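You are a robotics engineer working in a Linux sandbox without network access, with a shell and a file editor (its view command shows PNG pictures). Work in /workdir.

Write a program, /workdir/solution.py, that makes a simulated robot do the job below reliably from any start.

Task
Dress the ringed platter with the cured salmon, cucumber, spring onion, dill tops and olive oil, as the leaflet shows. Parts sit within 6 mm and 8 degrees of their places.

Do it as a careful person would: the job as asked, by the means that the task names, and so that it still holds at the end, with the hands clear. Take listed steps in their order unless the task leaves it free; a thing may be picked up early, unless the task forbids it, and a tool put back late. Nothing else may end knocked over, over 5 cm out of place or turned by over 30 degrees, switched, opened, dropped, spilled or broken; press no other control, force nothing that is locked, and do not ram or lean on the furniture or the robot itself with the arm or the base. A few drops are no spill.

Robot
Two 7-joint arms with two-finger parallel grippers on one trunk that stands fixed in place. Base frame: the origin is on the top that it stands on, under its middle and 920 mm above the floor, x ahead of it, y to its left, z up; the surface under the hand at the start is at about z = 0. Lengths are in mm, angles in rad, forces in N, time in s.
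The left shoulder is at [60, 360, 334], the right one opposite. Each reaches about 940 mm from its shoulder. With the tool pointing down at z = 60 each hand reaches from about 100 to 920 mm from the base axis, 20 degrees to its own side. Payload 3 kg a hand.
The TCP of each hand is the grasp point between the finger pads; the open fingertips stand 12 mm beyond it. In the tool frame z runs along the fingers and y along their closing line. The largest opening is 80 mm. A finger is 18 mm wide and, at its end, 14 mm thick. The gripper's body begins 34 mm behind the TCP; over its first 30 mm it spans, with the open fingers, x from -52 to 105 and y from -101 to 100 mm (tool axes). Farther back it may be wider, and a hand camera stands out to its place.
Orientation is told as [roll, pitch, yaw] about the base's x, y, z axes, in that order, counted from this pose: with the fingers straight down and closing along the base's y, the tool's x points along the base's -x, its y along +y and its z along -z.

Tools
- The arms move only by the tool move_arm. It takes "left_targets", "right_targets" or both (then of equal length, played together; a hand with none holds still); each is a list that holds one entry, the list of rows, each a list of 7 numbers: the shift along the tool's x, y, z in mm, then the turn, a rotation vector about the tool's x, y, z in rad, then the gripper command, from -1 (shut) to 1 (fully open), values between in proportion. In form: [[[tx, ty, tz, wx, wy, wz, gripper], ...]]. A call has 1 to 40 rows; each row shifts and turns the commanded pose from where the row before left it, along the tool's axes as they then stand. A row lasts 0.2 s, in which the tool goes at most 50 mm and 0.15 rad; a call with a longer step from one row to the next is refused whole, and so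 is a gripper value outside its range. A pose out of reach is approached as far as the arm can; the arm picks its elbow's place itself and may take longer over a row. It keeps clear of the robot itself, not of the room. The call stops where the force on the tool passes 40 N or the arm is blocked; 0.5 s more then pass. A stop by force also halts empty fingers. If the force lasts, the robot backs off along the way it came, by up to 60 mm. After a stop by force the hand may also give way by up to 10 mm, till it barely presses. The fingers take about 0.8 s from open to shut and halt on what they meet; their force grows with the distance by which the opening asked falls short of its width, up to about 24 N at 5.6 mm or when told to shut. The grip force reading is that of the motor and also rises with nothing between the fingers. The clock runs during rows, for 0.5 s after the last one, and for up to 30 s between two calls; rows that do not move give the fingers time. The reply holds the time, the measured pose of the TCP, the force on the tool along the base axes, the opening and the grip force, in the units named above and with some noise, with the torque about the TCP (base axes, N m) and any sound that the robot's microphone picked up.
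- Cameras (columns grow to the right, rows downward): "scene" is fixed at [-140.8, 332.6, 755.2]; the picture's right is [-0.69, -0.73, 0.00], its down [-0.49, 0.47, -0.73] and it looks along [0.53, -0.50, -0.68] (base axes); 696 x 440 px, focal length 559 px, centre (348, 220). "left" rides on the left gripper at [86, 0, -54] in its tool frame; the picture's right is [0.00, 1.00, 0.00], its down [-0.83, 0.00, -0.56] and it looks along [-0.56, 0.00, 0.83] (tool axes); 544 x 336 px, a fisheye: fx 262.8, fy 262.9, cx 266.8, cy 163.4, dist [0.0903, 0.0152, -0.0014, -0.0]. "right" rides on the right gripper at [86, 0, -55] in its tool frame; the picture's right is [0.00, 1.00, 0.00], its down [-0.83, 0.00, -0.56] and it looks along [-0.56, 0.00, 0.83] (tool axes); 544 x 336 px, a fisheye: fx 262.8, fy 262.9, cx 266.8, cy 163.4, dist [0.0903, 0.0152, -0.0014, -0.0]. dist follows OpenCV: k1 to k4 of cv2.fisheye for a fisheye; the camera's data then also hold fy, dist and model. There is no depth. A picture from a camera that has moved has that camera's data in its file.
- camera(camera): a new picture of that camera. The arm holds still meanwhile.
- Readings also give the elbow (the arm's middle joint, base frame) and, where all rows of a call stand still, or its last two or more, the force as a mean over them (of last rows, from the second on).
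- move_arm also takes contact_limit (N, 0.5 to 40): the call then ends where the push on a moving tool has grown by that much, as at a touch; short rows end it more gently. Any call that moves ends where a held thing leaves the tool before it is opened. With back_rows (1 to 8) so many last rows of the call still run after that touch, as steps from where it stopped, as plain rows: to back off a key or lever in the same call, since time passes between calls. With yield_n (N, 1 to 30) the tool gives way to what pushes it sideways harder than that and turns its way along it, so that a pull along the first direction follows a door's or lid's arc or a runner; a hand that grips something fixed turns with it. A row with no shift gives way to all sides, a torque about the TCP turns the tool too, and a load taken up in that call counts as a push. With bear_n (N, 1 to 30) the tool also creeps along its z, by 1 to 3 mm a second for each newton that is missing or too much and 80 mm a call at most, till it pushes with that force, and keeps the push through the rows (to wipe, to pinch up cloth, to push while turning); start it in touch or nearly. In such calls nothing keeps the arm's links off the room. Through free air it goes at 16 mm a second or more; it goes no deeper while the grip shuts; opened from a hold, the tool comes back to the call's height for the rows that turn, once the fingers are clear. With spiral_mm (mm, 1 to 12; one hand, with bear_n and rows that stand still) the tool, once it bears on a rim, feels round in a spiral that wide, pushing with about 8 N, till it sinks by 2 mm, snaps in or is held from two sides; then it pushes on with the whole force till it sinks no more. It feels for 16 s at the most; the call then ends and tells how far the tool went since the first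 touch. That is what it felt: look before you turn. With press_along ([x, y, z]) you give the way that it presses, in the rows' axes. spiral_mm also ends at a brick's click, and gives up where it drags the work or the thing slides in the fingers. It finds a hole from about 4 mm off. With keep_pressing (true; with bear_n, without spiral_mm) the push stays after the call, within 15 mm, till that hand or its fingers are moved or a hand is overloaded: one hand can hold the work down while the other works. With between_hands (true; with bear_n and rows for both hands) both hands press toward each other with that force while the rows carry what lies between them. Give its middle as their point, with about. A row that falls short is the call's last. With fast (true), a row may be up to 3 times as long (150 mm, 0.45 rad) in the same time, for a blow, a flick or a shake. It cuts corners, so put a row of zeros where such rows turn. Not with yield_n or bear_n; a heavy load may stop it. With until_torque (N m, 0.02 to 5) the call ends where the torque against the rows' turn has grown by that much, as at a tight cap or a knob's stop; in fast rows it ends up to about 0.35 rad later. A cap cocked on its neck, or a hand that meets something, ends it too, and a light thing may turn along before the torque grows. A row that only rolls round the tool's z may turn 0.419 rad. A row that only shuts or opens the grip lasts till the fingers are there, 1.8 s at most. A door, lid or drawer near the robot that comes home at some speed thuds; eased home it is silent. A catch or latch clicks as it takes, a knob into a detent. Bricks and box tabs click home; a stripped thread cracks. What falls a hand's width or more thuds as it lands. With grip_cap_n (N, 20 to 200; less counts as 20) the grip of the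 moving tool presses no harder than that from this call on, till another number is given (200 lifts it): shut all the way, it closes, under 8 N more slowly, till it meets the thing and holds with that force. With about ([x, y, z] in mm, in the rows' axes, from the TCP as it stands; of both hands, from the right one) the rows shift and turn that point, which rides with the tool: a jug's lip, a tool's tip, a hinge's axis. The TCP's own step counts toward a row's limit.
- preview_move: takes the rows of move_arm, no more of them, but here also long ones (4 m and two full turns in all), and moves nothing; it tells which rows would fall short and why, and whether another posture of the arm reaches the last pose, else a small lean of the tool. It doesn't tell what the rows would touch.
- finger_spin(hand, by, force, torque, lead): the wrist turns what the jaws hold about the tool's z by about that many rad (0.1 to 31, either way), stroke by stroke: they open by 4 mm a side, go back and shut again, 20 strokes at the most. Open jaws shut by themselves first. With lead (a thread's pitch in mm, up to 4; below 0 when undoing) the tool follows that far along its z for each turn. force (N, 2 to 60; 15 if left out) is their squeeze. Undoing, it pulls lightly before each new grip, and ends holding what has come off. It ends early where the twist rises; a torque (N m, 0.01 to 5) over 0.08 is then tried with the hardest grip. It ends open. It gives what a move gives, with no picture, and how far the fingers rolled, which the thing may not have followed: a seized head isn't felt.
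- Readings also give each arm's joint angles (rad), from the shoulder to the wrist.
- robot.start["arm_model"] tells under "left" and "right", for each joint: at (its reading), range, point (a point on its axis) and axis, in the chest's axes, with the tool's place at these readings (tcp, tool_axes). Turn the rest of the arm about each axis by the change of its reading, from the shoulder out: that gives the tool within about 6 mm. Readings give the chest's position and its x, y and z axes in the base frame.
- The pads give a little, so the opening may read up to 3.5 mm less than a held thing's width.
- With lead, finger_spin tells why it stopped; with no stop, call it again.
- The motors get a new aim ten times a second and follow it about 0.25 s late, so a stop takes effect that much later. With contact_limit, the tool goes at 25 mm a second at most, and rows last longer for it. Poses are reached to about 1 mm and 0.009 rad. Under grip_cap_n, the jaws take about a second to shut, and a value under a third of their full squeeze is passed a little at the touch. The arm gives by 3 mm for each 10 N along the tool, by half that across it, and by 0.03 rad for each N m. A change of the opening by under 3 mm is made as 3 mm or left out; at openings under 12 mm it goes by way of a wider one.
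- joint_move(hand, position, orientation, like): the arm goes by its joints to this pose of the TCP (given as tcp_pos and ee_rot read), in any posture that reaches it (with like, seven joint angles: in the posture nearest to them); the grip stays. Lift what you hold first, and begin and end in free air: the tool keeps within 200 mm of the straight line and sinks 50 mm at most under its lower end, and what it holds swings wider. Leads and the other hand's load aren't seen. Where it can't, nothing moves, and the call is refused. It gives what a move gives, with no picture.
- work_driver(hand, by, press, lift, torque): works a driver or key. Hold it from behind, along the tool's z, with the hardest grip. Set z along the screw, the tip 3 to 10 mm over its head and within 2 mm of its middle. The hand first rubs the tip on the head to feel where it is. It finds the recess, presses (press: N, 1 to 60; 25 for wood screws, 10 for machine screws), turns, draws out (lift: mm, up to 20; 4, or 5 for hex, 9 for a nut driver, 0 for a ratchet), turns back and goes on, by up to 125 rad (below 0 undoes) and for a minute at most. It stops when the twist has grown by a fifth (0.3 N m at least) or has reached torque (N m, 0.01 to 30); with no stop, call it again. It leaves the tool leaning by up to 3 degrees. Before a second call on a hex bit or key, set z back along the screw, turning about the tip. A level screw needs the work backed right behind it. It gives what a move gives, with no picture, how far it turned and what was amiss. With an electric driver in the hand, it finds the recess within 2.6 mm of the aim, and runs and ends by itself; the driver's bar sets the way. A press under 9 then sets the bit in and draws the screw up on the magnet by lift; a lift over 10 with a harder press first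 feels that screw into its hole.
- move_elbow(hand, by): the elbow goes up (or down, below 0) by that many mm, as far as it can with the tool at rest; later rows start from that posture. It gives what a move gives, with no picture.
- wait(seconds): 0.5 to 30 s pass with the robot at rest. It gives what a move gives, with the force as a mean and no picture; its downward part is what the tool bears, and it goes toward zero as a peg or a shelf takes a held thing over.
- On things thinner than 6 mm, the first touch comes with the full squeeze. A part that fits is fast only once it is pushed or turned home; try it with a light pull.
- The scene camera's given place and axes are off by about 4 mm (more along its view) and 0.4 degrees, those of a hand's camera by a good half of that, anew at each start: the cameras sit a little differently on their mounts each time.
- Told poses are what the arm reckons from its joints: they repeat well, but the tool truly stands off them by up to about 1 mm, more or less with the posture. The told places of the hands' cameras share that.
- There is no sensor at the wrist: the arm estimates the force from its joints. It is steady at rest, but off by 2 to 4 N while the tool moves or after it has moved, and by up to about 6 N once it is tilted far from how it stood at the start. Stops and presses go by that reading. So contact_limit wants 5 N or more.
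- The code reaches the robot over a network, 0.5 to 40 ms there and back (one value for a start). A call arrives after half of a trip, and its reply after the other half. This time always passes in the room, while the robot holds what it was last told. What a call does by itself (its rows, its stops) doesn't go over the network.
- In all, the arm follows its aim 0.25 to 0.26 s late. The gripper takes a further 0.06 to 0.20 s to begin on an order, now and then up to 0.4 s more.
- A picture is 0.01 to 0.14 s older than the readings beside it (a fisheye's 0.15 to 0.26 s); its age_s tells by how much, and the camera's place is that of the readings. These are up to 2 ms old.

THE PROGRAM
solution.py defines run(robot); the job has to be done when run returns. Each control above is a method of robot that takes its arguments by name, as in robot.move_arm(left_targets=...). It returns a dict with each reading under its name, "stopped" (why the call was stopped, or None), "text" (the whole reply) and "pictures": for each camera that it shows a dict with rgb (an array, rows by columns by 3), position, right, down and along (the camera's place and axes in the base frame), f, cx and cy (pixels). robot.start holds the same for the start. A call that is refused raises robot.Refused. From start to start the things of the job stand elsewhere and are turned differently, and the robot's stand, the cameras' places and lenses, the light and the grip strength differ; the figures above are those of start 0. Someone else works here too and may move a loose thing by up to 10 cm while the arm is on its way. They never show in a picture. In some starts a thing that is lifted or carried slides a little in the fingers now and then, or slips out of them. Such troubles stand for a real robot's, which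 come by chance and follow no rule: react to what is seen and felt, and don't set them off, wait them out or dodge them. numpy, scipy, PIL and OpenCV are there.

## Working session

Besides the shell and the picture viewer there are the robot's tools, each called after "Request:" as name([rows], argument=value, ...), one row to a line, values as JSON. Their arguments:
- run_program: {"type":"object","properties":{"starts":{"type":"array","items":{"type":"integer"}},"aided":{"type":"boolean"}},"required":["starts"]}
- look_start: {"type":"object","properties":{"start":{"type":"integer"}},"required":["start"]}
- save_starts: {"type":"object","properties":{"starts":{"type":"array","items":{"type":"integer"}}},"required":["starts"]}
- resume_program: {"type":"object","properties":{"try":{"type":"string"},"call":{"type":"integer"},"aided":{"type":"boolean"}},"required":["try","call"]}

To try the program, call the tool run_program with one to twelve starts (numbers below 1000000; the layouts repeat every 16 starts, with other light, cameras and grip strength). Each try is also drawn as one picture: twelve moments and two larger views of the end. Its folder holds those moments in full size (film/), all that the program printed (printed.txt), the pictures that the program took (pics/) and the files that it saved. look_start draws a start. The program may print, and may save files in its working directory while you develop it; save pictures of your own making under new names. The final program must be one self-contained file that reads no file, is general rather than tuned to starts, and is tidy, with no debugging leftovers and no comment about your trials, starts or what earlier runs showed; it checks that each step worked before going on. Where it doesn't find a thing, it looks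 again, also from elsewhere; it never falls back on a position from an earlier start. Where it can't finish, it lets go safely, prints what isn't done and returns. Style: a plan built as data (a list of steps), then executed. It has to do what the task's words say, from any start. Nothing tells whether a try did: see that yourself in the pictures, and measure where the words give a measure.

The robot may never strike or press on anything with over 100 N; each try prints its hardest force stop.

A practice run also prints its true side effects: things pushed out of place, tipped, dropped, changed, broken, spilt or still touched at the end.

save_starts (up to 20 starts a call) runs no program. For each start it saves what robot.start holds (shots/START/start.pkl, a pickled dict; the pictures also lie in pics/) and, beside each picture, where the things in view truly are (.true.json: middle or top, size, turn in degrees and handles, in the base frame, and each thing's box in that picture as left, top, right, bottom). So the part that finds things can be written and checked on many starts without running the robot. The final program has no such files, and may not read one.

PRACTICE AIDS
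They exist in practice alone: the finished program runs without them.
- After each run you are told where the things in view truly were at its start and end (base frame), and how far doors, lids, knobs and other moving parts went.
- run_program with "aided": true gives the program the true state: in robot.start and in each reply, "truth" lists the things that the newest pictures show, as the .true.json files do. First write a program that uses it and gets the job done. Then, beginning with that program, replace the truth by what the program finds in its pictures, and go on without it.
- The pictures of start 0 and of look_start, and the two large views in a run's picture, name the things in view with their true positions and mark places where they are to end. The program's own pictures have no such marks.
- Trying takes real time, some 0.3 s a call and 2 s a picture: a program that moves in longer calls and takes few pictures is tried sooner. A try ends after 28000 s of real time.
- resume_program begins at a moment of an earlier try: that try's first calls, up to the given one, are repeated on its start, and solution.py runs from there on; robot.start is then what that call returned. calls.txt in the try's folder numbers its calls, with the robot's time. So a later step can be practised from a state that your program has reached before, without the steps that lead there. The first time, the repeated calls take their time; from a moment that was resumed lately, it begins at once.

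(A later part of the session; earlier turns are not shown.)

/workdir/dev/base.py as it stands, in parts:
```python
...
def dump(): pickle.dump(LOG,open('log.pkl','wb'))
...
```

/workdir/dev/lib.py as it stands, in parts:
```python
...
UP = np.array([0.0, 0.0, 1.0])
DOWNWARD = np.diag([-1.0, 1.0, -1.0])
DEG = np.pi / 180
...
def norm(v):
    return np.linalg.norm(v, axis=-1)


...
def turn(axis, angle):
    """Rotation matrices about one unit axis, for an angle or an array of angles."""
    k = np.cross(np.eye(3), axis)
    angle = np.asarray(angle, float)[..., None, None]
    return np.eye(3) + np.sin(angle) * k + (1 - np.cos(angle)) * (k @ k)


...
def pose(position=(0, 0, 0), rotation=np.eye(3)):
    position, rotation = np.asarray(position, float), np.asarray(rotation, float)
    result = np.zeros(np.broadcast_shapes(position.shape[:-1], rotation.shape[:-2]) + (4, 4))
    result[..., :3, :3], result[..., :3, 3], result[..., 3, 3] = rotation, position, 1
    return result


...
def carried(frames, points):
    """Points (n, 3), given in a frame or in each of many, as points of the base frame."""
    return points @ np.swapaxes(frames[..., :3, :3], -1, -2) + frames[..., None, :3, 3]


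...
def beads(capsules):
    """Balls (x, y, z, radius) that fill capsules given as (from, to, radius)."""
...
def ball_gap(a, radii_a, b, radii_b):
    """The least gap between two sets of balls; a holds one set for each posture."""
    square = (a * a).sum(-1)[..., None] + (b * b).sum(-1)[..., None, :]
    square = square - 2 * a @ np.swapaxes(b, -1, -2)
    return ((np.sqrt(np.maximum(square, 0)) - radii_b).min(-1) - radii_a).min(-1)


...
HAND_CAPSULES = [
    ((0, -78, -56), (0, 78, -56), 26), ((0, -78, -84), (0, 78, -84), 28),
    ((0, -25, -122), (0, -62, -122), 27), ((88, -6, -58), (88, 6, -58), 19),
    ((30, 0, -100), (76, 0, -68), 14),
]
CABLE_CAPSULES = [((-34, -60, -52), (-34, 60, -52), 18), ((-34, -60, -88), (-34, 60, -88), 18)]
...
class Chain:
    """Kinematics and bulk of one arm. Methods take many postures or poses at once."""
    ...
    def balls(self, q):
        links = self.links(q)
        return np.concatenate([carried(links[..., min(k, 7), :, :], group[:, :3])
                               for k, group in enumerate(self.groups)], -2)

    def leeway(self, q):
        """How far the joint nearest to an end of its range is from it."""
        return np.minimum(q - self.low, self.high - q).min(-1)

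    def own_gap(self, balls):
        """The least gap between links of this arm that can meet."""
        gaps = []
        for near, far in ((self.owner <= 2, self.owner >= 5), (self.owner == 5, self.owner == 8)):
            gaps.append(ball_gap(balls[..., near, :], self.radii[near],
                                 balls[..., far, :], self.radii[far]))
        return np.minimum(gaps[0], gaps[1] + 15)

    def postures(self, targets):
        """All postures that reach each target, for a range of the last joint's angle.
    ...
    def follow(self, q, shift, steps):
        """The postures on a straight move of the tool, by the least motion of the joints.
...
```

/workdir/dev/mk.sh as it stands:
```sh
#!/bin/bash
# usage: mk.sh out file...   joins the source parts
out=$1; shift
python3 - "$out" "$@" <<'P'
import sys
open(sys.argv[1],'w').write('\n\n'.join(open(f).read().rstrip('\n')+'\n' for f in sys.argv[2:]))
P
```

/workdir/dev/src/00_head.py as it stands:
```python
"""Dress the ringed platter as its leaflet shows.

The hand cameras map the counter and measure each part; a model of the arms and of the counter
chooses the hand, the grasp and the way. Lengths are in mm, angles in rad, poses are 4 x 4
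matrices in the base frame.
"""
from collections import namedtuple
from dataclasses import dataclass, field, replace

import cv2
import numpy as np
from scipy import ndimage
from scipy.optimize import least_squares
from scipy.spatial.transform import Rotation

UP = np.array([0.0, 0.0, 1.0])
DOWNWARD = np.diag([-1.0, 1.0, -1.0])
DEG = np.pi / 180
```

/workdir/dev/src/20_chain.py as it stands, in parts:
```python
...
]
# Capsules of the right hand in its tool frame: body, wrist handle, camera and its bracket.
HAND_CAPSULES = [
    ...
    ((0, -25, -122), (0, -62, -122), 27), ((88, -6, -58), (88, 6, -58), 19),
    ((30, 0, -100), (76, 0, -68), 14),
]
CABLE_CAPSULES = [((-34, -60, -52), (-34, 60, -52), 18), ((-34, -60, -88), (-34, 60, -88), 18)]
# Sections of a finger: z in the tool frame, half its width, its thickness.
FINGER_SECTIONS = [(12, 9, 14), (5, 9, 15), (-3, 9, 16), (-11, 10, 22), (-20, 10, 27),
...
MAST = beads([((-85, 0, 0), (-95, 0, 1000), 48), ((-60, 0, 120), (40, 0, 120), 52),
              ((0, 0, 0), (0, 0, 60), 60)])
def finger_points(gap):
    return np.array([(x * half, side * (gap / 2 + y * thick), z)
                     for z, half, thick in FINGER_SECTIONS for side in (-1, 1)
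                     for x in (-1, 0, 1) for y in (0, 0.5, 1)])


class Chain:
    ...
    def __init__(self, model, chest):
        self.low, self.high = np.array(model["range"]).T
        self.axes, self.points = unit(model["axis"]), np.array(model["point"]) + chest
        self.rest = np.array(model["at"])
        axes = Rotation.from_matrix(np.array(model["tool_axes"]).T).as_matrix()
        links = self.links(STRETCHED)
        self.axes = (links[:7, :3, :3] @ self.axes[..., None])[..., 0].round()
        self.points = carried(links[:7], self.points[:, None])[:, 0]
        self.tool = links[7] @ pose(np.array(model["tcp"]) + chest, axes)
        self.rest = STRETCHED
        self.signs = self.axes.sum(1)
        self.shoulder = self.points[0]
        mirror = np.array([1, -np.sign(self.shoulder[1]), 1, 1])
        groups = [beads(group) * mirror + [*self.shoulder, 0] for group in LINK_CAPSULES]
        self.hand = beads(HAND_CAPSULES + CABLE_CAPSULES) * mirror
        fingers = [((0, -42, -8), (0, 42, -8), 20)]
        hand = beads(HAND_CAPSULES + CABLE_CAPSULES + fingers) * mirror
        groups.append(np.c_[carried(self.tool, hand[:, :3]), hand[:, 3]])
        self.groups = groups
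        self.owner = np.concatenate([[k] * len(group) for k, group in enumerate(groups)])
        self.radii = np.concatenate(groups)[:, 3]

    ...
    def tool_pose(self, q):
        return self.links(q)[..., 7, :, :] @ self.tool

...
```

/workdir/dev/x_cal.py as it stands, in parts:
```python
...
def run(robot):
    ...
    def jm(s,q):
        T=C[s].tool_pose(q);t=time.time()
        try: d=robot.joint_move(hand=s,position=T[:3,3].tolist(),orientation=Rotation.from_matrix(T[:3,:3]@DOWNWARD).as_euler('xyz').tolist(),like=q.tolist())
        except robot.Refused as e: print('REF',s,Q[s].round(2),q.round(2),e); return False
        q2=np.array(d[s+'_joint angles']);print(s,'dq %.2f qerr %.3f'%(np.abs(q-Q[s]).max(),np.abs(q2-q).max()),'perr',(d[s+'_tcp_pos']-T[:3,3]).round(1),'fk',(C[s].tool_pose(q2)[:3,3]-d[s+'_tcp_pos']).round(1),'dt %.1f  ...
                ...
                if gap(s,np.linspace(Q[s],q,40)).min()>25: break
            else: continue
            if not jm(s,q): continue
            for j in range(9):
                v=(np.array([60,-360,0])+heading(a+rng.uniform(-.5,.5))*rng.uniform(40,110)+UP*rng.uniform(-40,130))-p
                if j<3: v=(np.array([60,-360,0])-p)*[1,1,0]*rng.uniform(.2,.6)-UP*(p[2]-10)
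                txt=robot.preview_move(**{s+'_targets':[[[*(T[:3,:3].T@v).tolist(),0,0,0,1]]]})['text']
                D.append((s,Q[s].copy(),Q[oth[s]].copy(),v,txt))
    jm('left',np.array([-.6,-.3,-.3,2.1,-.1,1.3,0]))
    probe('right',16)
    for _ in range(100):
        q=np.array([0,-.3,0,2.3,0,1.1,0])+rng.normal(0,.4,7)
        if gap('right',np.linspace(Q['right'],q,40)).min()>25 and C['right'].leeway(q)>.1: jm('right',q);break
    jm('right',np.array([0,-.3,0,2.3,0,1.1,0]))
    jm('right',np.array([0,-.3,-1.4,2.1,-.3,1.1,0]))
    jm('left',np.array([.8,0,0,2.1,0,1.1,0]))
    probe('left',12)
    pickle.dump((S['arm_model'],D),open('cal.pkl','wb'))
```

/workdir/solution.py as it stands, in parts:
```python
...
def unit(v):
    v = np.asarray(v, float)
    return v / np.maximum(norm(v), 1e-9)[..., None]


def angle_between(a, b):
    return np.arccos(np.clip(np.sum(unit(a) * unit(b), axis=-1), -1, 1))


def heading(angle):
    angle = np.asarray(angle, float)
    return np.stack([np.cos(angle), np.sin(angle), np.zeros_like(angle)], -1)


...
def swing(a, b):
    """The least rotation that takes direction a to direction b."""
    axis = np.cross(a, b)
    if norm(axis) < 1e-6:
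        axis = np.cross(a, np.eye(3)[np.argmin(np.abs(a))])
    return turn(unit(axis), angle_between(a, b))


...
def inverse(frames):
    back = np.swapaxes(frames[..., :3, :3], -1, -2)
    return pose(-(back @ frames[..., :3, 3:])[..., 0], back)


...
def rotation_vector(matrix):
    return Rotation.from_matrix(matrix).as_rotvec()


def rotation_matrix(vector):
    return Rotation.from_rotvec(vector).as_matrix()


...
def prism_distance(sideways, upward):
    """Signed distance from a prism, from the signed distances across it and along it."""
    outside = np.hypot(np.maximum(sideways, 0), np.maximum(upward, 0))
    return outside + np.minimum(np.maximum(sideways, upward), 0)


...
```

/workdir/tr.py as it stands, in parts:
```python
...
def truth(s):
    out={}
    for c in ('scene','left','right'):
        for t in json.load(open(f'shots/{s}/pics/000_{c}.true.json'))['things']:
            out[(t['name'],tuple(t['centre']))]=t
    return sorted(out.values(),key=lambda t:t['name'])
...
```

```bash
cd /workdir/dev; ./mk.sh lib.py src/*.py; python3 -c "
from lib import *;import pickle,re,collections
M,D=pickle.load(open('../runs/007_start0/cal.pkl','rb'))
C={s:Chain(M[s],np.array([0,0,334.])) for s in M};oth={'left':'right','right':'left'}
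res=collections.defaultdict(list)
for s,q,qo,v,txt in D:
    c=C[s];o=C[oth[s]];n=int(norm(v));tr,_=c.follow(q[None],v,n);tr=tr[0]
    m=re.search('short by ([0-9.]+)',txt);k=n-int(float(m[1])) if m else n
    why=re.search('row 1: ([^;]*)',txt)[1][:32] if m else 'ok'
    b=c.balls(tr[:k+1]);best=(1e9,)
    B=[('o',np.broadcast_to(o.balls(qo),b.shape),o,lambda i,j:True),('s',b,c,lambda i,j:(j<=2 and i>=5) or (i==8 and j==5))]
    for tag,b2,c2,f in B:
      for i in range(9):
        for j in range(9):
            if f(i,j):
                g=ball_gap(b[:,c.owner==i],c.radii[c.owner==i],b2[:,c2.owner==j],c2.radii[c2.owner==j]).min();best=min(best,(g,tag,i,j))
    res[(why[-10:] if 'meet' in why else why[:7],best[1:] if 'joint' not in why else '')].append(int(best[0]) if 'joint' not in why else round(float(c.leeway(tr[k])),2))
for k in sorted(res,key=lambda k:(str(k[1]),k[0])): print(k,sorted(res[k]))
"
```

```text
('joint 2', '') [-0.07, -0.06, -0.06, -0.06, -0.05, -0.04, -0.04, -0.03, -0.03, -0.03, -0.02, -0.02, -0.02, -0.01, -0.01, -0.01, -0.01, -0.01, -0.0, -0.0]
('joint 4', '') [-0.1, -0.1, -0.09, -0.06, -0.06, -0.06, -0.05, -0.05, -0.05, -0.05, -0.04, -0.04, -0.04, -0.03, -0.03, -0.02, -0.01, -0.0, 0.0, -0.0, -0.0, 0.05]
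(' other arm', ('o', 5, 2)) [-14, -13, -10, -7, -7, 1, 3, 6, 9, 9, 9, 10, 10, 10, 11, 13, 14, 14, 16, 18, 19]
(" robot's b", ('o', 5, 2)) [-6, 2, 3, 3, 3, 4, 6, 6, 13, 13, 14, 15, 16, 16, 17, 17, 17, 17, 17, 18, 19, 19, 19, 20, 20, 20, 20, 21, 27, 27, 29, 30, 31, 31, 31, 33]
('ok', ('o', 5, 2)) [33, 34]
(' other arm', ('o', 6, 2)) [5, 6, 8, 10, 12]
(" robot's b", ('o', 8, 0)) [32, 33, 37]
('ok', ('o', 8, 0)) [22]
(' other arm', ('o', 8, 1)) [8, 14]
(" robot's b", ('o', 8, 1)) [14, 27, 31, 34, 36, 38, 38, 38, 39, 40, 40, 41, 42, 42, 43]
(" robot's b", ('s', 5, 1)) [0, 1, 15, 19, 20, 21, 24, 26]
('ok', ('s', 5, 1)) [5, 25]
(" robot's b", ('s', 5, 2)) [14, 16, 17, 17, 19, 20, 20, 22, 25, 26, 26, 26, 26, 26, 28, 28, 29, 29, 29, 29, 29, 30, 30, 31, 31, 31, 32, 35, 36, 36, 37, 38]
('ok', ('s', 5, 2)) [44, 45]
(" robot's b", ('s', 6, 2)) [-6, -4, 7, 7, 8, 9, 10, 11, 12, 12, 12, 13, 13, 18, 18, 19]
(" robot's b", ('s', 8, 0)) [19, 19, 24, 28, 28, 30, 34, 34, 35, 40]
('ok', ('s', 8, 0)) [21, 23, 24, 28, 35, 45]
(" robot's b", ('s', 8, 1)) [31, 36, 37, 37]
(" robot's b", ('s', 8, 5)) [11, 11, 15, 15, 15, 15, 26, 26, 26, 26, 26, 26, 26, 26, 28, 28, 28, 28, 28, 28, 32, 32, 32, 32, 32, 32, 32, 32, 44, 44, 44, 44]
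('ok', ('s', 8, 5)) [15, 45, 45]
('the arm', ('s', 8, 5)) [11]
```

```bash
cd /workdir/dev; cat > t1.py <<'E'
from lib import *;import pickle,time
M,D=pickle.load(open('../runs/007_start0/cal.pkl','rb'))
C={s:Chain(M[s],np.array([0,0,334.])) for s in M};oth={'left':'right','right':'left'}
park={'left':np.array([-.6,-.3,-.3,2.1,-.1,1.3,0]),'right':np.array([0,-.3,-1.4,2.1,-.3,1.1,0])}
for xy in [(171,-335),(186,-335),(184,-403),(171,-457),(171,-268),(193,-296),(225,-490)]:
    P=np.array([(a,l) for a in range(0,360,15) for l in (-45,-35,-25,-15,0,15,25,35,45)])
    T=pose([*xy,25],turn(UP,P[:,0]*DEG)@DOWNWARD@turn(np.array([0,1.,0]),P[:,1]*DEG))
    for s in C:
        c=C[s];o=C[oth[s]];ok=(carried(T,c.hand[:,:3])[...,2]-c.hand[:,3]).min(-1)>6
        q,i=c.postures(T[ok]);p=P[ok][i];b=c.balls(q)
        g=np.concatenate([np.minimum(c.own_gap(x),ball_gap(x,c.radii,o.balls(park[oth[s]]),o.radii)) for x in np.array_split(b,20)])
        g[(b[:,c.owner>=3,2]-c.radii[c.owner>=3])[:,c.owner[c.owner>=3]<8].min(1)<30]=-99
        print(xy,s,len(q),{int(l):(int(g[p[:,1]==l].max()),int(p[p[:,1]==l][g[p[:,1]==l].argmax(),0])) for l in np.unique(p[:,1])})
E
python3 t1.py
```

```text
(171, -335) left 4300 {-25: (15, 195), -15: (4, 195), 0: (-10, 195), 15: (-7, 60), 25: (-1, 60), 35: (3, 330), 45: (16, 15)}
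(171, -335) right 2643 {-25: (15, 195), -15: (4, 195), 15: (-7, 60), 25: (-1, 60), 35: (3, 330), 45: (16, 15)}
(186, -335) left 4209 {-25: (30, 195), -15: (19, 195), 0: (4, 195), 15: (3, 60), 25: (11, 60), 35: (17, 330), 45: (28, 15)}
(186, -335) right 3209 {-25: (30, 195), -15: (19, 195), 0: (4, 195), 15: (3, 60), 25: (11, 60), 35: (17, 330), 45: (28, 15)}
(184, -403) left 2390 {-25: (25, 180), -15: (15, 180), 0: (-8, 135), 15: (4, 30), 25: (13, 30), 35: (17, 15), 45: (26, 15)}
(184, -403) right 3374 {-25: (32, 165), -15: (22, 165), 0: (6, 165), 15: (4, 30), 25: (13, 30), 35: (20, 300), 45: (31, 345)}
(171, -457) left 856 {-25: (-16, 285), -15: (-28, 255), 15: (-25, 75), 25: (-29, 105), 35: (2, 30), 45: (9, 30)}
(171, -457) right 3807 {-25: (48, 135), -15: (38, 135), 0: (23, 135), 15: (18, 270), 25: (27, 270), 35: (35, 0), 45: (46, 315)}
(171, -268) left 5801 {-25: (45, 225), -15: (34, 225), 0: (19, 225), 15: (13, 90), 25: (22, 90), 35: (31, 0), 45: (42, 15)}
(171, -268) right 3679 {-25: (45, 225), -15: (34, 225), 0: (19, 225), 15: (13, 90), 25: (22, 90), 35: (31, 0), 45: (43, 45)}
(193, -296) left 5058 {-25: (48, 210), -15: (38, 210), 0: (23, 210), 15: (17, 75), 25: (26, 75), 35: (35, 345), 45: (46, 0)}
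(193, -296) right 3909 {-25: (48, 210), -15: (38, 210), 0: (23, 210), 15: (17, 75), 25: (26, 75), 35: (35, 345), 45: (46, 30)}
(225, -490) left 173 {-25: (-50, 285), 25: (-47, 105), 35: (14, 75), 45: (24, 60)}
(225, -490) right 6601 {-25: (66, 195), -15: (70, 150), 0: (70, 120), 15: (68, 15), 25: (70, 345), 35: (70, 15), 45: (70, 15)}
```

```bash
cd /workdir/dev; python3 - <<'E'
s=open('x_cal.py').read()
s=s[:s.index("    jm('left',np.array([-.6")]+'''
    jm('left',np.array([-.6,-.3,-.3,2.1,-.1,1.3,0]))
    robot.move_arm(right_targets=[[[0,0,50,0,0,0,0]]*3])
    d=robot.wait(seconds=.5);T=pose(d['right_tcp_pos'],DOWNWARD)
    for l in (-30,-15,0,20,35,50):
        out=[]
        for a in range(0,360,30):
            lo,hi=140,268;R=turn(UP,a*DEG)@DOWNWARD@turn(np.array([0,1.,0]),l*DEG)
            while hi-lo>2:
                x=(lo+hi)/2;G=inverse(T)@pose([x,-360,28],R)
                txt=robot.preview_move(right_targets=[[[*G[:3,3].tolist(),*rotation_vector(G[:3,:3]).tolist(),0]]])['text']
                if 'every row' in txt or 'another posture' in txt: hi=x
                else: lo=x
            out.append(int(hi));D.append((l,a,hi))
        print(l,out)
    pickle.dump((S['arm_model'],D),open('cal.pkl','wb'))
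'''
open('x_cal2.py','w').write(s)
E
./mk.sh ../solution.py src/*.py x_cal2.py
```

```text
(no output)
```

Request:
run_program(starts=[14], aided=true)

```text
start 14: the program ran to its end; ended at 14 s after 435 calls; force stops 0; side effects: none; picture: runs/008_start14/film.png
truly, at the start (base frame, mm): ringed platter middle [350.0, -170.0, 7.0], turned -90.0 degrees; cucumber cup middle [212.0, 109.0, 21.0], turned -90.0 degrees; salmon roll middle [171.0, -335.0, 15.0], turned 32.0 degrees; dill top middle [537.0, 42.0, 6.0], turned -31.0 degrees; cucumber ribbon curl middle [273.0, 109.0, 22.0], turned -90.0 degrees; spring onion brush middle [495.0, 88.0, 37.0], turned -90.0 degrees; cucumber cup middle [176.0, -6.0, 21.0], turned 72.0 degrees; salmon roll middle [180.0, -445.0, 15.0], turned 158.0 degrees; dill top middle [680.0, 84.0, 6.0], turned -67.0 degrees; cucumber ribbon curl middle [321.0, 10.0, 18.0], turned -15.0 degrees; spring onion brush middle [495.0, 24.0, 37.0], turned -90.0 degrees; cucumber cup middle [411.0, 39.0, 13.0], turned -31.0 degrees; salmon roll middle [360.0, -433.0, 23.0], turned -172.0 degrees; dill top middle [454.0, 135.0, 6.0], turned 173.0 degrees; cucumber ribbon curl middle [178.0, -157.0, 14.0], turned -107.0 degrees; spring onion brush middle [495.0, -40.0, 37.0], turned -90.0 degrees
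truly, at the end (base frame, mm): ringed platter middle [350.0, -170.0, 7.0], turned -90.0 degrees; cucumber cup middle [212.0, 109.0, 21.0], turned -90.0 degrees; salmon roll middle [171.0, -335.0, 15.0], turned 32.0 degrees; dill top middle [537.0, 42.0, 6.0], turned -31.0 degrees; cucumber ribbon curl middle [273.0, 109.0, 22.0], turned -90.0 degrees; spring onion brush middle [495.0, 88.0, 37.0], turned -90.0 degrees; cucumber cup middle [176.0, -6.0, 21.0], turned 72.0 degrees; salmon roll middle [180.0, -445.0, 15.0], turned 158.0 degrees; dill top middle [680.0, 84.0, 6.0], turned -67.0 degrees; cucumber ribbon curl middle [321.0, 10.0, 18.0], turned -15.0 degrees; spring onion brush middle [495.0, 24.0, 37.0], turned -90.0 degrees; cucumber cup middle [411.0, 39.0, 13.0], turned -31.0 degrees; salmon roll middle [360.0, -433.0, 23.0], turned -172.0 degrees; dill top middle [454.0, 135.0, 6.0], turned 173.0 degrees; cucumber ribbon curl middle [178.0, -157.0, 14.0], turned -107.0 degrees; spring onion brush middle [495.0, -40.0, 37.0], turned -90.0 degrees
left dq 1.09 qerr 0.003 perr [ 0.9 -0.7 -0.7] fk [-0.2  0.4 -0.3] dt 3.3 real 1.9 None []
-30 [268, 264, 268, 260, 222, 190, 186, 190, 230, 260, 268, 268]
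-15 [268, 256, 262, 262, 236, 204, 202, 204, 242, 262, 264, 264]
0 [268, 248, 250, 264, 246, 212, 212, 216, 254, 262, 250, 254]
20 [240, 228, 238, 262, 268, 242, 268, 262, 268, 260, 232, 234]
35 [210, 210, 224, 260, 268, 268, 268, 268, 268, 258, 218, 210]
50 [186, 188, 212, 258, 268, 268, 268, 268, 268, 256, 204, 188]
```

```bash
cd /workdir/dev; cat > t2.py <<'E'
from lib import *;import pickle,time
M,D=pickle.load(open('../runs/008_start14/cal.pkl','rb'))
c=Chain(M['right'],np.array([0,0,334.]))
B=np.r_[c.groups[0],c.groups[1][:3]]
for name,H in (('all',beads(HAND_CAPSULES+CABLE_CAPSULES)),('nocable',beads(HAND_CAPSULES))):
  print(name)
  for l0 in (-30,-15,0,20,35,50):
    print(l0,[int(ball_gap(carried(pose([x,-360,28],turn(UP,a*DEG)@DOWNWARD@turn(np.array([0,1.,0]),l*DEG)),H[:,:3]),H[:,3],B[:,:3],B[:,3])) for l,a,x in D if l==l0])
E
python3 t2.py
```

```text
all
-30 [12, 28, 22, 27, 22, 20, 33, 20, 30, 27, 22, 32]
-15 [17, 25, 30, 27, 25, 16, 33, 16, 31, 27, 31, 32]
0 [29, 25, 30, 28, 27, 9, 28, 12, 34, 26, 30, 30]
20 [32, 29, 34, 27, 31, 13, 58, 32, 31, 25, 29, 34]
35 [31, 34, 32, 28, 18, 21, 39, 21, 18, 26, 27, 34]
50 [37, 37, 32, 29, 9, 12, 22, 2, 9, 27, 26, 37]
nocable
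-30 [12, 28, 22, 27, 27, 42, 56, 42, 34, 27, 22, 32]
-15 [17, 25, 30, 27, 28, 41, 58, 41, 34, 27, 31, 32]
0 [29, 25, 30, 28, 27, 34, 54, 37, 34, 26, 30, 30]
20 [32, 29, 34, 27, 31, 33, 82, 51, 31, 25, 29, 34]
35 [31, 34, 32, 28, 18, 36, 51, 30, 18, 26, 27, 34]
50 [37, 37, 32, 29, 9, 18, 22, 2, 9, 27, 26, 37]
```

```bash
cd /workdir/dev; python3 - <<'E'
s=open('src/20_chain.py').read()
s=s.replace("""body, wrist handle, camera and its bracket.""","body, wrist handle, camera, bracket, cable.")
s=s.replace("""    ((30, 0, -100), (76, 0, -68), 14),
]
CABLE_CAPSULES = [((-34, -60, -52), (-34, 60, -52), 18), ((-34, -60, -88), (-34, 60, -88), 18)]
""","""    ((30, 0, -104), (76, 0, -72), 16), ((-37, 0, -50), (-37, 0, -100), 16),
]
""").replace("HAND_CAPSULES + CABLE_CAPSULES","HAND_CAPSULES").replace("fingers = [((0, -42, -8), (0, 42, -8), 20)]","fingers = [((0, -26, 2), (0, 26, 2), 13), ((0, -40, -20), (0, 40, -20), 14)]")
open('src/20_chain.py','w').write(s)
s=open('src/00_head.py').read()
s=s.replace("from scipy.spatial.transform","from scipy.sparse.csgraph import dijkstra\nfrom scipy.spatial.transform")
s+='''

class Setback(Exception):
    """A step did not work out; it may be tried again from a fresh look."""
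'''
open('src/00_head.py','w').write(s)
E
cat > src/30_scene.py <<'E'
# ---------------------------------------------------------------- the things on the counter


@dataclass(frozen=True)
class Kind:
    """A kind of part. All are round; heights run along the axis from the lower end."""
    name: str
    colour: str
    bulk: tuple       # cylinders (from, to, radius) that enclose it
    outline: tuple    # circles (height, radius) that span what the cameras measure
    handle: tuple     # the heights between which the pads may hold it
    width: float      # the opening at which the pads touch it
    squeeze: tuple    # the least and the most grip force, N
    stiffness: float  # grip force for each mm that the opening falls short of the width

    @property
    def height(self):
        return self.bulk[-1][1]

    @property
    def radius(self):
        return self.bulk[-1][2]

    @property
    def slender(self):
        return len(self.bulk) > 1


OIL = Kind("olive oil dish", "yellow", ((0, 27, 24.5),), ((17, 21.5), (27, 22.3)),
           (10, 27), 47.5, (12, 30), 4.0)
CUP = Kind("cucumber cup", "green", ((0, 26, 23),), ((0, 23), (26, 23)),
           (8, 26), 46.0, (8, 16), 3.0)
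CURL = Kind("cucumber curl", "green", ((0, 27, 22.5),), ((0, 21.7), (25, 21.7)),
            (8, 25), 44.5, (7, 16), 2.8)
SALMON = Kind("salmon roll", "red", ((0, 30, 14),), ((0, 13), (27.5, 13.5)),
              (2, 28), 27.5, (3.5, 7), 1.45)
ONION = Kind("spring onion brush", "green", ((0, 48, 6.5), (48, 64, 9)), ((0, 6.1), (46, 6.1)),
             (34, 58), 12.4, (6, 24), 6.0)
DILL = Kind("dill top", "green", ((0, 44, 2.5), (44, 54, 9), (54, 72, 15)), ((0, 2.3), (38, 2.3)),
            (56, 68), 32.0, (2.2, 6.8), 3.0)


@dataclass(eq=False)
class Part:
    kind: Kind
    foot: np.ndarray
    axis: np.ndarray

    def at(self, height):
        return self.foot + self.axis * height

    @property
    def middle(self):
        return self.at(self.kind.height / 2)

    @property
    def tilt(self):
        return angle_between(self.axis, UP)

    @property
    def frame(self):
        return pose(self.foot, swing(UP, self.axis))

    def moved(self, frame):
        return Part(self.kind, carried(frame, self.foot[None])[0], frame[:3, :3] @ self.axis)

    def balls(self):
        return beads([(self.at(a + min(r, b - a) / 2), self.at(b - min(r, b - a) / 2), r)
                      for a, b, r in self.kind.bulk])

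    def distance(self, points):
        height = (points - self.foot) @ self.axis
        across = norm(points - self.foot - height[..., None] * self.axis)
        return np.min([prism_distance(across - r, np.abs(height - (a + b) / 2) - (b - a) / 2)
                       for a, b, r in self.kind.bulk], 0)


PLATTER_RADIUS, PLATTER_RIM, PLATTER_FLOOR = 115.0, 14.0, 9.0
RING_CIRCLE, RING_RADIUS = 68.0, 29.0
BOARD_TOP, PLATE_TOP = 8.0, 28.0
RACK_SIZE = np.array([200.0, 40.0, 26.0])
LEAFLET_SIZE = np.array([193.0, 420.0, 265.0])
WORK_WIDTH = 380.0
MAP_CORNER, MAP_CELL, MAP_SHAPE = np.array([90.0, -780.0]), 3.0, (240, 420)


def map_cells():
    return MAP_CORNER + MAP_CELL * np.stack(np.indices(MAP_SHAPE), -1)


def map_lookup(grid, points):
    index = np.moveaxis((points[..., :2] - MAP_CORNER) / MAP_CELL, -1, 0)
    return ndimage.map_coordinates(grid, index, order=1, mode="nearest")


@dataclass
class Scene:
    """What is known of the counter."""
    platter: np.ndarray = None   # frame under its middle, x toward the ring nearest the leaflet
    leaflet: np.ndarray = None   # frame at the middle of its lower edge, x toward its back
    rack: np.ndarray = None      # frame under its middle, x along it
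    boards: np.ndarray = None    # map of the signed distance from the cutting boards
    bare: np.ndarray = None      # map of how far the bare counter extends round each cell
    plates: list = field(default_factory=list)
    parts: list = field(default_factory=list)

    def support(self, points):
        """The height of the surface under each point."""
        height = np.where(map_lookup(self.boards, points) < 0, BOARD_TOP, 0.0)
        on_platter = norm(points[..., :2] - self.platter[:2, 3]) < PLATTER_RADIUS
        return np.where(on_platter, PLATTER_FLOOR, height)

    def leaflet_distance(self, points):
        x, y, z = np.moveaxis(carried(inverse(self.leaflet), points), -1, 0)
        depth, width, height = LEAFLET_SIZE
        off_face = (z * depth - x * height) / np.hypot(depth, height)
        return prism_distance(np.abs(y) - width / 2, np.maximum(off_face, z - height))

    def rack_distance(self, points):
        x, y, z = np.moveaxis(carried(inverse(self.rack), points), -1, 0)
        across = prism_distance(np.abs(x) - RACK_SIZE[0] / 2, np.abs(y) - RACK_SIZE[1] / 2)
        return prism_distance(across, z - RACK_SIZE[2])

    def distance(self, points, but=()):
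        """Signed distance of each point from everything known, except the parts in `but`."""
        z = points[..., 2]
        if self.leaflet is None:
            return z - LEAFLET_SIZE[2]
        unseen = prism_distance(WORK_WIDTH + 170 - np.abs(points[..., 1] - self.platter[1, 3]),
                                z - 290)
        result = np.minimum(self.leaflet_distance(points) - 6, unseen)
        low = points[z < 190]
        height = low[:, 2]
        gaps = [height, prism_distance(map_lookup(self.boards, low), height - BOARD_TOP)]
        discs = [(self.platter[:2, 3], PLATTER_RADIUS, PLATTER_RIM)] + self.plates
        gaps += [prism_distance(norm(low[:, :2] - middle) - radius, height - top)
                 for middle, radius, top in discs]
        gaps += [part.distance(low) for part in self.parts if part not in but]
        if self.rack is not None:
            gaps.append(self.rack_distance(low))
        result[z < 190] = np.minimum(result[z < 190], np.min(gaps, 0))
        return result
E
cat > src/40_view.py <<'E'
# ---------------------------------------------------------------- pictures


class Lens:
    """A hand camera: its fisheye, and how it truly sits against where it is said to sit."""

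    def __init__(self, picture):
        self.focal = np.array([picture["f"], picture["fy"]])
        self.centre = np.array([picture["cx"], picture["cy"]])
        self.terms = [*picture["dist"][::-1], 1.0]
        self.correction = np.eye(4)

    def project(self, points):
        across = np.maximum(np.hypot(points[..., 0], points[..., 1]), 1e-9)
        angle = np.minimum(np.arctan2(across, points[..., 2]), 1.8)
        bent = angle * np.polyval(self.terms, angle * angle)
        return points[..., :2] * (bent / across)[..., None] * self.focal + self.centre


def camera_pose(picture):
    axes = np.array([picture["right"], picture["down"], picture["along"]]).T
    return pose(picture["position"], Rotation.from_matrix(axes).as_matrix())
E
cat > src/60_arm.py <<'E'
# ---------------------------------------------------------------- moving an arm

BODY_MARGIN = 33.0    # what the robot keeps between its own links
ROOM_MARGIN = 18.0    # kept from the things on the counter while travelling
TRAVEL_FLOOR = 50.0   # nothing travels lower than this
TOUCH_FORCE = 5.0
JOINT_WEIGHTS = np.array([1.0, 1.0, 1.0, 1.0, 0.7, 0.7, 0.45])
EASY_POSTURE = np.array([0, -0.3, 0, 2.3, 0, 1.1, 0])


class Arm:
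    """One arm of the robot: its readings, its moves and the checks before them."""

    def __init__(self, robot, side, scene):
        self.robot, self.side, self.scene = robot, side, scene
        self.other = None
        self.load = None   # the part in the fingers, in the tool frame
        start = robot.start
        self.chain = Chain(start["arm_model"][side], np.array(start["chest position"]))
        self.read(start)
        self.asked_gap = min(self.gap, 80.0)
        self.lens = Lens(start["pictures"][side])
        self.mount = inverse(self.tool) @ camera_pose(start["pictures"][side])
        self.fixtures = np.vstack([MAST, [*start["pictures"]["scene"]["position"], 25]])
        self.random = np.random.default_rng(0)

    def read(self, reply):
        turned = Rotation.from_euler("xyz", reply[f"{self.side}_ee_rot"]).as_matrix()
        self.tool = pose(reply[f"{self.side}_tcp_pos"], turned @ DOWNWARD)
        self.q = np.array(reply[f"{self.side}_joint angles"])
        self.gap = reply[f"{self.side}_finger_gap"]
        self.grip_force = reply[f"{self.side}_grip_force"]
        return reply

    # -- checks

    def body_gap(self, q):
        """The least gap between this arm and the rest of the robot, for each posture."""
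        chain, other = self.chain, self.other.chain
        balls = chain.balls(q)
        moving = chain.owner >= 2
        rest = np.vstack([np.c_[other.balls(self.other.q), other.radii], self.fixtures])
        return np.minimum(chain.own_gap(balls),
                          ball_gap(balls[..., moving, :], chain.radii[moving],
                                   rest[:, :3], rest[:, 3]))

    def link_gap(self, q):
        """The least gap between the links behind the hand and the things on the counter."""
        links = (self.chain.owner >= 3) & (self.chain.owner <= 7)
        gaps = self.scene.distance(self.chain.balls(q)[..., links, :]) - self.chain.radii[links]
        return gaps.min(-1)

    def hand_gaps(self, tools, opening, but=()):
        """The least gaps of the fingers and of the hand's body, for each tool pose."""
        hand = self.chain.hand
        fingers = self.scene.distance(carried(tools, finger_points(opening)), but)
        body = self.scene.distance(carried(tools, hand[:, :3]), but) - hand[:, 3]
        return fingers.min(-1), body.min(-1)

    def travel_room(self, tools, load, but=()):
        """By how much the hand and its load exceed the room that they need to travel."""
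        fingers = beads([((0, -46, 0), (0, 46, 0), 13)])
        balls = np.vstack([self.chain.hand, fingers] + ([load.balls()] if load else []))
        points = carried(tools, balls[:, :3])
        room = np.minimum(self.scene.distance(points, but) - ROOM_MARGIN,
                          points[..., 2] - TRAVEL_FLOOR)
        return (room - balls[:, 3]).min(-1)

    def slack(self, q):
        """By how much each posture exceeds all margins for travelling."""
        tools = self.chain.tool_pose(q)
        slack = [self.body_gap(q) - BODY_MARGIN, self.link_gap(q) - ROOM_MARGIN,
                 self.travel_room(tools, self.load)]
        if self.load and self.load.kind is OIL:
            slack.append(7 - angle_between(tools[..., :3, :3] @ self.load.axis, UP) / DEG)
        return np.stack(slack, -1)

    def ranked_postures(self, tools, costs, near=None):
        """Postures for the tool poses, the handiest first, in batches of (postures, numbers)."""
        q, index = self.chain.postures(tools)
        way = norm((q - (self.q if near is None else near)) * JOINT_WEIGHTS)
        strain = 0.5 * np.abs(q[:, 2]) + 0.25 * np.abs(q[:, 4])
        strain += 3 * np.maximum(0.35 - self.chain.leeway(q), 0)
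        order = np.argsort(costs[index] + 0.5 * way + strain)[:2400]
        for k in range(0, len(order), 40):
            yield q[order[k:k + 40]], index[order[k:k + 40]]

    # -- travelling by the joints

    def route(self, goal):
        """Postures that lead to the goal by straight joint moves, or None."""
        floor = np.minimum(self.slack(np.array([self.q, goal])).min(0) - 2, -2)

        def passable(a, b):
            q = np.linspace(a, b, 3 + int(norm((b - a) * JOINT_WEIGHTS) / 0.04))
            path = self.chain.tool_pose(q)[:, :3, 3]
            stray = norm(path - np.linspace(path[0], path[-1], len(path))).max()
            sink = min(path[0, 2], path[-1, 2]) - path[:, 2].min()
            return stray < 150 and sink < 30 and (self.slack(q) > floor).all()

        if passable(self.q, goal):
            return [goal]
        ends = np.array([self.q, goal])
        outward = unit((self.chain.tool_pose(ends)[:, :3, 3] - self.chain.shoulder) * [1, 1, 0])
        nodes = [ends, EASY_POSTURE[None]]
        for shift in (UP * 120, UP * 60 + outward * 120):
            raised = self.chain.follow(ends, shift, 3)[0][:, 1:]
            nodes.append(np.linspace(raised[0], raised[1], 5).reshape(-1, 7))
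        nodes = np.vstack(nodes)
        spread = self.random.uniform(0.05, 0.5, (400, 1)) * self.random.normal(size=(400, 7))
        extra = np.vstack([nodes[2:], self.level_postures(ends),
                           nodes[self.random.integers(len(nodes), size=400)] + spread])
        extra = extra[self.chain.leeway(extra) > 0.08]
        nodes = np.vstack([ends, extra[(self.slack(extra) > 0).all(-1)]])
        lengths = norm((nodes[:, None] - nodes) * JOINT_WEIGHTS)
        costs = lengths + 0.15 * lengths ** 2 + 0.3
        costs[0, 1] = costs[1, 0] = np.inf
        checked = set()
        for _ in range(400):
            total, before = dijkstra(costs, indices=0, return_predecessors=True)
            if np.isinf(total[1]):
                break
            path = [1]
            while path[0] != 0:
                path.insert(0, before[path[0]])
            for a, b in zip(path, path[1:]):
                if (a, b) not in checked and not passable(nodes[a], nodes[b]):
                    costs[a, b] = costs[b, a] = np.inf
                    break
                checked.add((a, b))
            else:
                return list(nodes[path[1:]])
        return None

    def level_postures(self, ends):
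        """Postures above the way between two others, with the tool tilted as at its end."""
        first, last = self.chain.tool_pose(ends)
        share = self.random.uniform(size=(40, 1))
        places = first[:3, 3] + share * (last - first)[:3, 3]
        places += self.random.uniform((0, -40, 10), (90, 40, 80), (40, 3))
        spins = turn(UP, self.random.uniform(-np.pi, np.pi, 40))
        q, index = self.chain.postures(pose(places, spins @ last[:3, :3]))
        between = ends[0] + share[index] * (ends[1] - ends[0])
        return q[np.argsort(norm((q - between) * JOINT_WEIGHTS))[:160:2]]

    def travel(self, goal):
        route = self.route(goal)
        if route is None:
            raise Setback(f"no clear way for the {self.side} arm")
        for q in route:
            tool = self.chain.tool_pose(q)
            angles = Rotation.from_matrix(tool[:3, :3] @ DOWNWARD).as_euler("xyz")
            try:
                reply = self.robot.joint_move(hand=self.side, position=tool[:3, 3].tolist(),
                                              orientation=angles.tolist(), like=q.tolist())
            except self.robot.Refused as refusal:
                raise Setback(f"the {self.side} arm refused a move: {refusal}") from None
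            if self.read(reply)["stopped"]:
                raise Setback(f"the {self.side} arm {reply['stopped']}")

    def travel_to_any(self, tools, costs):
        """Go to the handiest of the tool poses that is clear, and return its number."""
        setback, tries = Setback(f"no clear posture for the {self.side} arm"), 0
        for q, index in self.ranked_postures(tools, costs):
            clear = np.flatnonzero((self.slack(q) > 4).all(-1))
            if len(clear):
                try:
                    self.travel(q[clear[0]])
                    return index[clear[0]]
                except Setback as reason:
                    setback, tries = reason, tries + 1
                    if tries == 3:
                        break
        raise setback

    def park(self):
        """Go high up to the arm's own side, unless it is there."""
        outward = np.sign(self.chain.shoulder[1])
        if outward * self.tool[1, 3] > 560 and self.tool[2, 3] > 330:
            return
        options = [(outward * a * DEG, reach, z) for a in (40, 55) for reach in (380, 470)
                   for z in (350, 400)]
        tools = np.array([pose(self.chain.shoulder * [1, 1, 0] + heading(a) * reach + UP * z,
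                               turn(UP, a) @ DOWNWARD) for a, reach, z in options])
        self.travel_to_any(tools, np.zeros(len(tools)))

    # -- straight moves and the grip

    def rows(self, target, pace):
        """Rows for a straight move from where the tool is, `pace` mm a row at most."""
        change = inverse(self.tool) @ target
        spin = rotation_vector(change[:3, :3])
        count = int(np.clip(np.ceil(max(norm(change[:3, 3]) / pace, norm(spin) / 0.08)), 1, 40))
        return [[*(rotation_matrix(-spin * k / count) @ change[:3, 3] / count).tolist(),
                 *(spin / count).tolist(), self.asked_gap / 40 - 1] for k in range(count)]

    def play(self, rows, **options):
        return self.read(self.robot.move_arm(**{f"{self.side}_targets": [rows]}, **options))

    def reaches(self, target):
        reply = self.robot.preview_move(**{f"{self.side}_targets": [self.rows(target, 40)]})
        return "fall short" not in reply["text"]

    def move(self, target, pace=25.0):
        return self.play(self.rows(target, pace))["stopped"]

    def feel(self, target, pace=5.0, force=TOUCH_FORCE):
        """Move slowly, and tell whether a touch ended the move."""
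        return bool(self.play(self.rows(target, pace), contact_limit=force)["stopped"])

    def set_gap(self, *gaps):
        gaps = np.clip(gaps, 0, 80).tolist()
        self.asked_gap = gaps[-1]
        self.play([[0, 0, 0, 0, 0, 0, gap / 40 - 1] for gap in gaps])

    # -- looking

    def look(self):
        self.read(self.robot.wait(seconds=0.5))
        picture = self.robot.camera(camera=self.side)["pictures"][self.side]
        own = self.chain.owner <= 5
        bodies = np.vstack([np.c_[self.chain.balls(self.q), self.chain.radii][own], MAST,
                            np.c_[self.other.chain.balls(self.other.q), self.other.chain.radii]])
        return View(picture, self.lens, self.tool, self.gap, bodies)

    def look_at(self, target, distance, slant, unlike=(), toward=None):
        """A picture of the target from that far, `slant` off the vertical.

        It is taken from another side than the views in `unlike`, and by preference from
        the side `toward`.
        """
        sides = heading(np.arange(0, 360, 20) * DEG)
        eyes = target + distance * (np.sin(slant) * sides + np.cos(slant) * UP)
        costs = np.zeros(len(sides)) if toward is None else 1.5 * angle_between(sides, toward)
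        for view in unlike:
            apart = angle_between(sides, (view.eye - target) * [1, 1, 0])
            costs += 6 * np.maximum(85 * DEG - apart, 0)
        sight = target + np.linspace(0.3, 1, 12)[:, None] * (eyes - target)[:, None]
        columns = np.vstack([group for arm in (self, self.other) for group in arm.chain.groups[:1]])
        costs += 9 * (ball_gap(sight, 0, columns[:, :3], columns[:, 3]) < 25)
        if self.scene.leaflet is not None:
            costs += 3 * (self.scene.distance(sight).min(-1) < 12)
        turns = [(turn(UP, yaw * DEG) @ DOWNWARD @ turn(np.eye(3)[1], lean * DEG), abs(lean) / 60)
                 for yaw in range(0, 360, 30) for lean in (-50, -35, -18, 0, 20)]
        rotations = np.array([rotation for rotation, _ in turns])
        tools = pose(eyes[:, None] - rotations @ self.mount[:3, 3], rotations)
        spot = self.lens.project(carried(inverse(tools @ self.mount), target[None])[..., 0, :])
        off = norm((spot - self.lens.centre - (0, -25)) / (130, 55))
        costs = costs[:, None] + [cost for _, cost in turns] + 0.3 * off
        self.travel_to_any(tools[off < 1], costs[off < 1])
        return self.look()
E
cat > x_collect.py <<'E'
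import pickle,time
LOG=[]
class View:
    def __init__(s,picture,lens,tool,gap,bodies):
        s.eye=np.array(picture['position']); LOG.append(dict(picture=picture,tool=tool,gap=gap,bodies=bodies.astype(np.float32),tag=TAG[0],side=TAG[1],truth=TAG[2]))
TAG=[None,None,None]
def run(robot):
    cam=robot.camera; T={}
    def note(d):
        for t in d.get('truth',[]): T.setdefault((t['name'],tuple(np.round(np.array(t['centre'])/1).tolist())),t)
    note(robot.start)
    def camera(camera):
        d=cam(camera=camera);TAG[1]=camera;TAG[2]=d.get('truth');note(d);return d
    robot.camera=camera
    t0=time.time();c0=time.process_time()
    scene=Scene();L,R=Arm(robot,'left',scene),Arm(robot,'right',scene);L.other=R;R.other=L
    P=np.array([t for t in T.values() if 'platter' in t['name']][0]['centre'])*[1,1,0]
    try:
        L.park();TAG[0]='survey'
        for x,y in ((520,-480),(270,-480),(270,-260),(520,-260),(520,-40),(270,-40),(270,150),(520,150)):
            R.look_at(np.array([x,y,0.]),400,15*DEG,toward=np.array([400-x,-.3*(y+160),0.]))
        scene.platter=pose(P);scene.leaflet=pose(P+[217,-20,0]);scene.boards=np.full(MAP_SHAPE,50.)
        scene.parts=[Part(DILL,np.array(t['centre'])*[1,1,0],UP) for t in T.values() if 'onion' in t['name']]
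        for A in (L,R):
            A.other.park();V=[];TAG[0]='cal'
            for d,s in ((270,15),(200,35),(200,35),(220,30)):
                V.append(A.look_at(P+UP*14,d,s*DEG,V[1:]))
        done=[]
        for t in sorted(T.values(),key=lambda t:np.arctan2(t['centre'][1]-P[1],t['centre'][0]-P[0])):
            c=np.array(t['centre'])
            if not any(k in t['name'] for k in ('cucumber c','cucumber r','salmon r','dill t','onion b','oil d')) or any(norm(c-x)<12 for x in done): continue
            done.append(c);TAG[0]=t;V=[]
            try:
                for k in range(2): V.append(R.look_at(c,175,32*DEG,V))
            except Setback as e: print('setback',t['name'],c,e)
    finally:
        pickle.dump((LOG,list(T.values())),open('log.pkl','wb'));print(len(LOG),time.time()-t0,time.process_time()-c0)
E
./mk.sh ../solution.py src/*.py x_collect.py
cat > fake.py <<'E'
"kinematic stand-in for the robot, to debug motion planning offline"
import pickle,numpy as np,sys
sys.path.insert(0,'/workdir')
import solution as S, os
from scipy.spatial.transform import Rotation
class Fake:
    class Refused(Exception): pass
    def __init__(s,n):
        os.chdir('/workdir');import tr
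        s.start=pickle.load(open(f'/workdir/shots/{n}/start.pkl','rb'));s.start['truth']=tr.truth(n);s.d=dict(s.start);os.chdir('/tmp');s.n=0
        s.C={k:S.Chain(s.start['arm_model'][k],np.array([0,0,334.])) for k in ('left','right')}
        s.M={k:S.inverse(s.T(k))@S.camera_pose(s.start['pictures'][k]) for k in s.C}
    def T(s,k): return s.C[k].tool_pose(np.array(s.d[k+'_joint angles']))
    def joint_move(s,hand,position,orientation,like):
        s.n+=1;print(hand,np.round(position),np.round(like,1))
        s.d.update({hand+'_tcp_pos':position,hand+'_ee_rot':orientation,hand+'_joint angles':like});return s.d
    def wait(s,seconds): return s.d
    def camera(s,camera):
        T=s.T(camera)@s.M[camera];p=dict(s.start['pictures'][camera],position=T[:3,3],right=T[:3,0],down=T[:3,1],along=T[:3,2]);return {'pictures':{camera:p}}
if __name__=='__main__': S.run(Fake(int(sys.argv[1])))
E
python3 fake.py 14 | tail -62 | awk 'NR%3==0 || /setback/ || NR>60'; for s in 2 5 6; do python3 fake.py $s 2>&1| grep -v '^left\|^right' | tail -3; done
```

```text
right [ 380. -467.  305.] [-0.3 -0.4 -0.1  2.6  0.2  1.3  0.6]
right [476. -45. 305.] [0.5 0.2 0.1 1.9 0.  1.4 0.1]
right [410. 137. 305.] [ 1.2  0.3 -0.2  1.7 -0.2  1.3 -1. ]
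left [597. 282. 353.] [ 0.2  0.1 -0.1  1.9  0.1  1.3  0.2]
left [ 413. -130.  123.] [ 1.   0.5 -0.   2.   0.   0.7 -0.1]
left [420. 662. 400.] [-0.6 -0.3 -0.1  2.2 -0.   1.2  0. ]
right [348. -96. 122.] [ 0.4 -0.   0.3  2.8  0.   0.4  0.7]
setback salmon roll [ 171. -335.   15.] no clear posture for the right arm
setback salmon roll [ 180. -445.   15.] no clear posture for the right arm
right [482. 109. 124.] [ 0.6  0.5  0.2  1.9  0.3  0.8 -0.2]
right [581. 143. 143.] [ 0.7  0.7  0.   1.5  0.   0.9 -0.4]
right [565.   5.  99.] [ 0.6  0.6  0.   1.9 -0.   0.7  0.1]
right [496.  56. 130.] [ 0.8  0.4 -0.   2.   0.   0.7 -2.4]
right [496. 120. 130.] [ 0.8  0.6  0.   1.8 -0.   0.8 -2.3]
right [427.  34. 106.] [ 0.8  0.3  0.   2.3 -0.   0.5 -0.7]
right [337.   5. 111.] [ 1.   0.2 -0.1  2.5  0.   0.4 -0.7]
right [219. 109. 114.] [ 1.3  0.2 -0.   2.4  0.   0.5 -1.9]
right [204. -43. 114.] [ 1.3 -0.1 -0.2  2.9 -0.   0.3  0.7]
42 2.7247402667999268 2.72403102
46 1.9543085098266602 1.964426742
46 1.8253614902496338 1.8319767480000002
setback salmon roll [ 186. -406.   15.] no clear posture for the right arm
setback cucumber cup [ 193. -296.   13.] no clear posture for the right arm
42 2.048123836517334 2.051104383
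```

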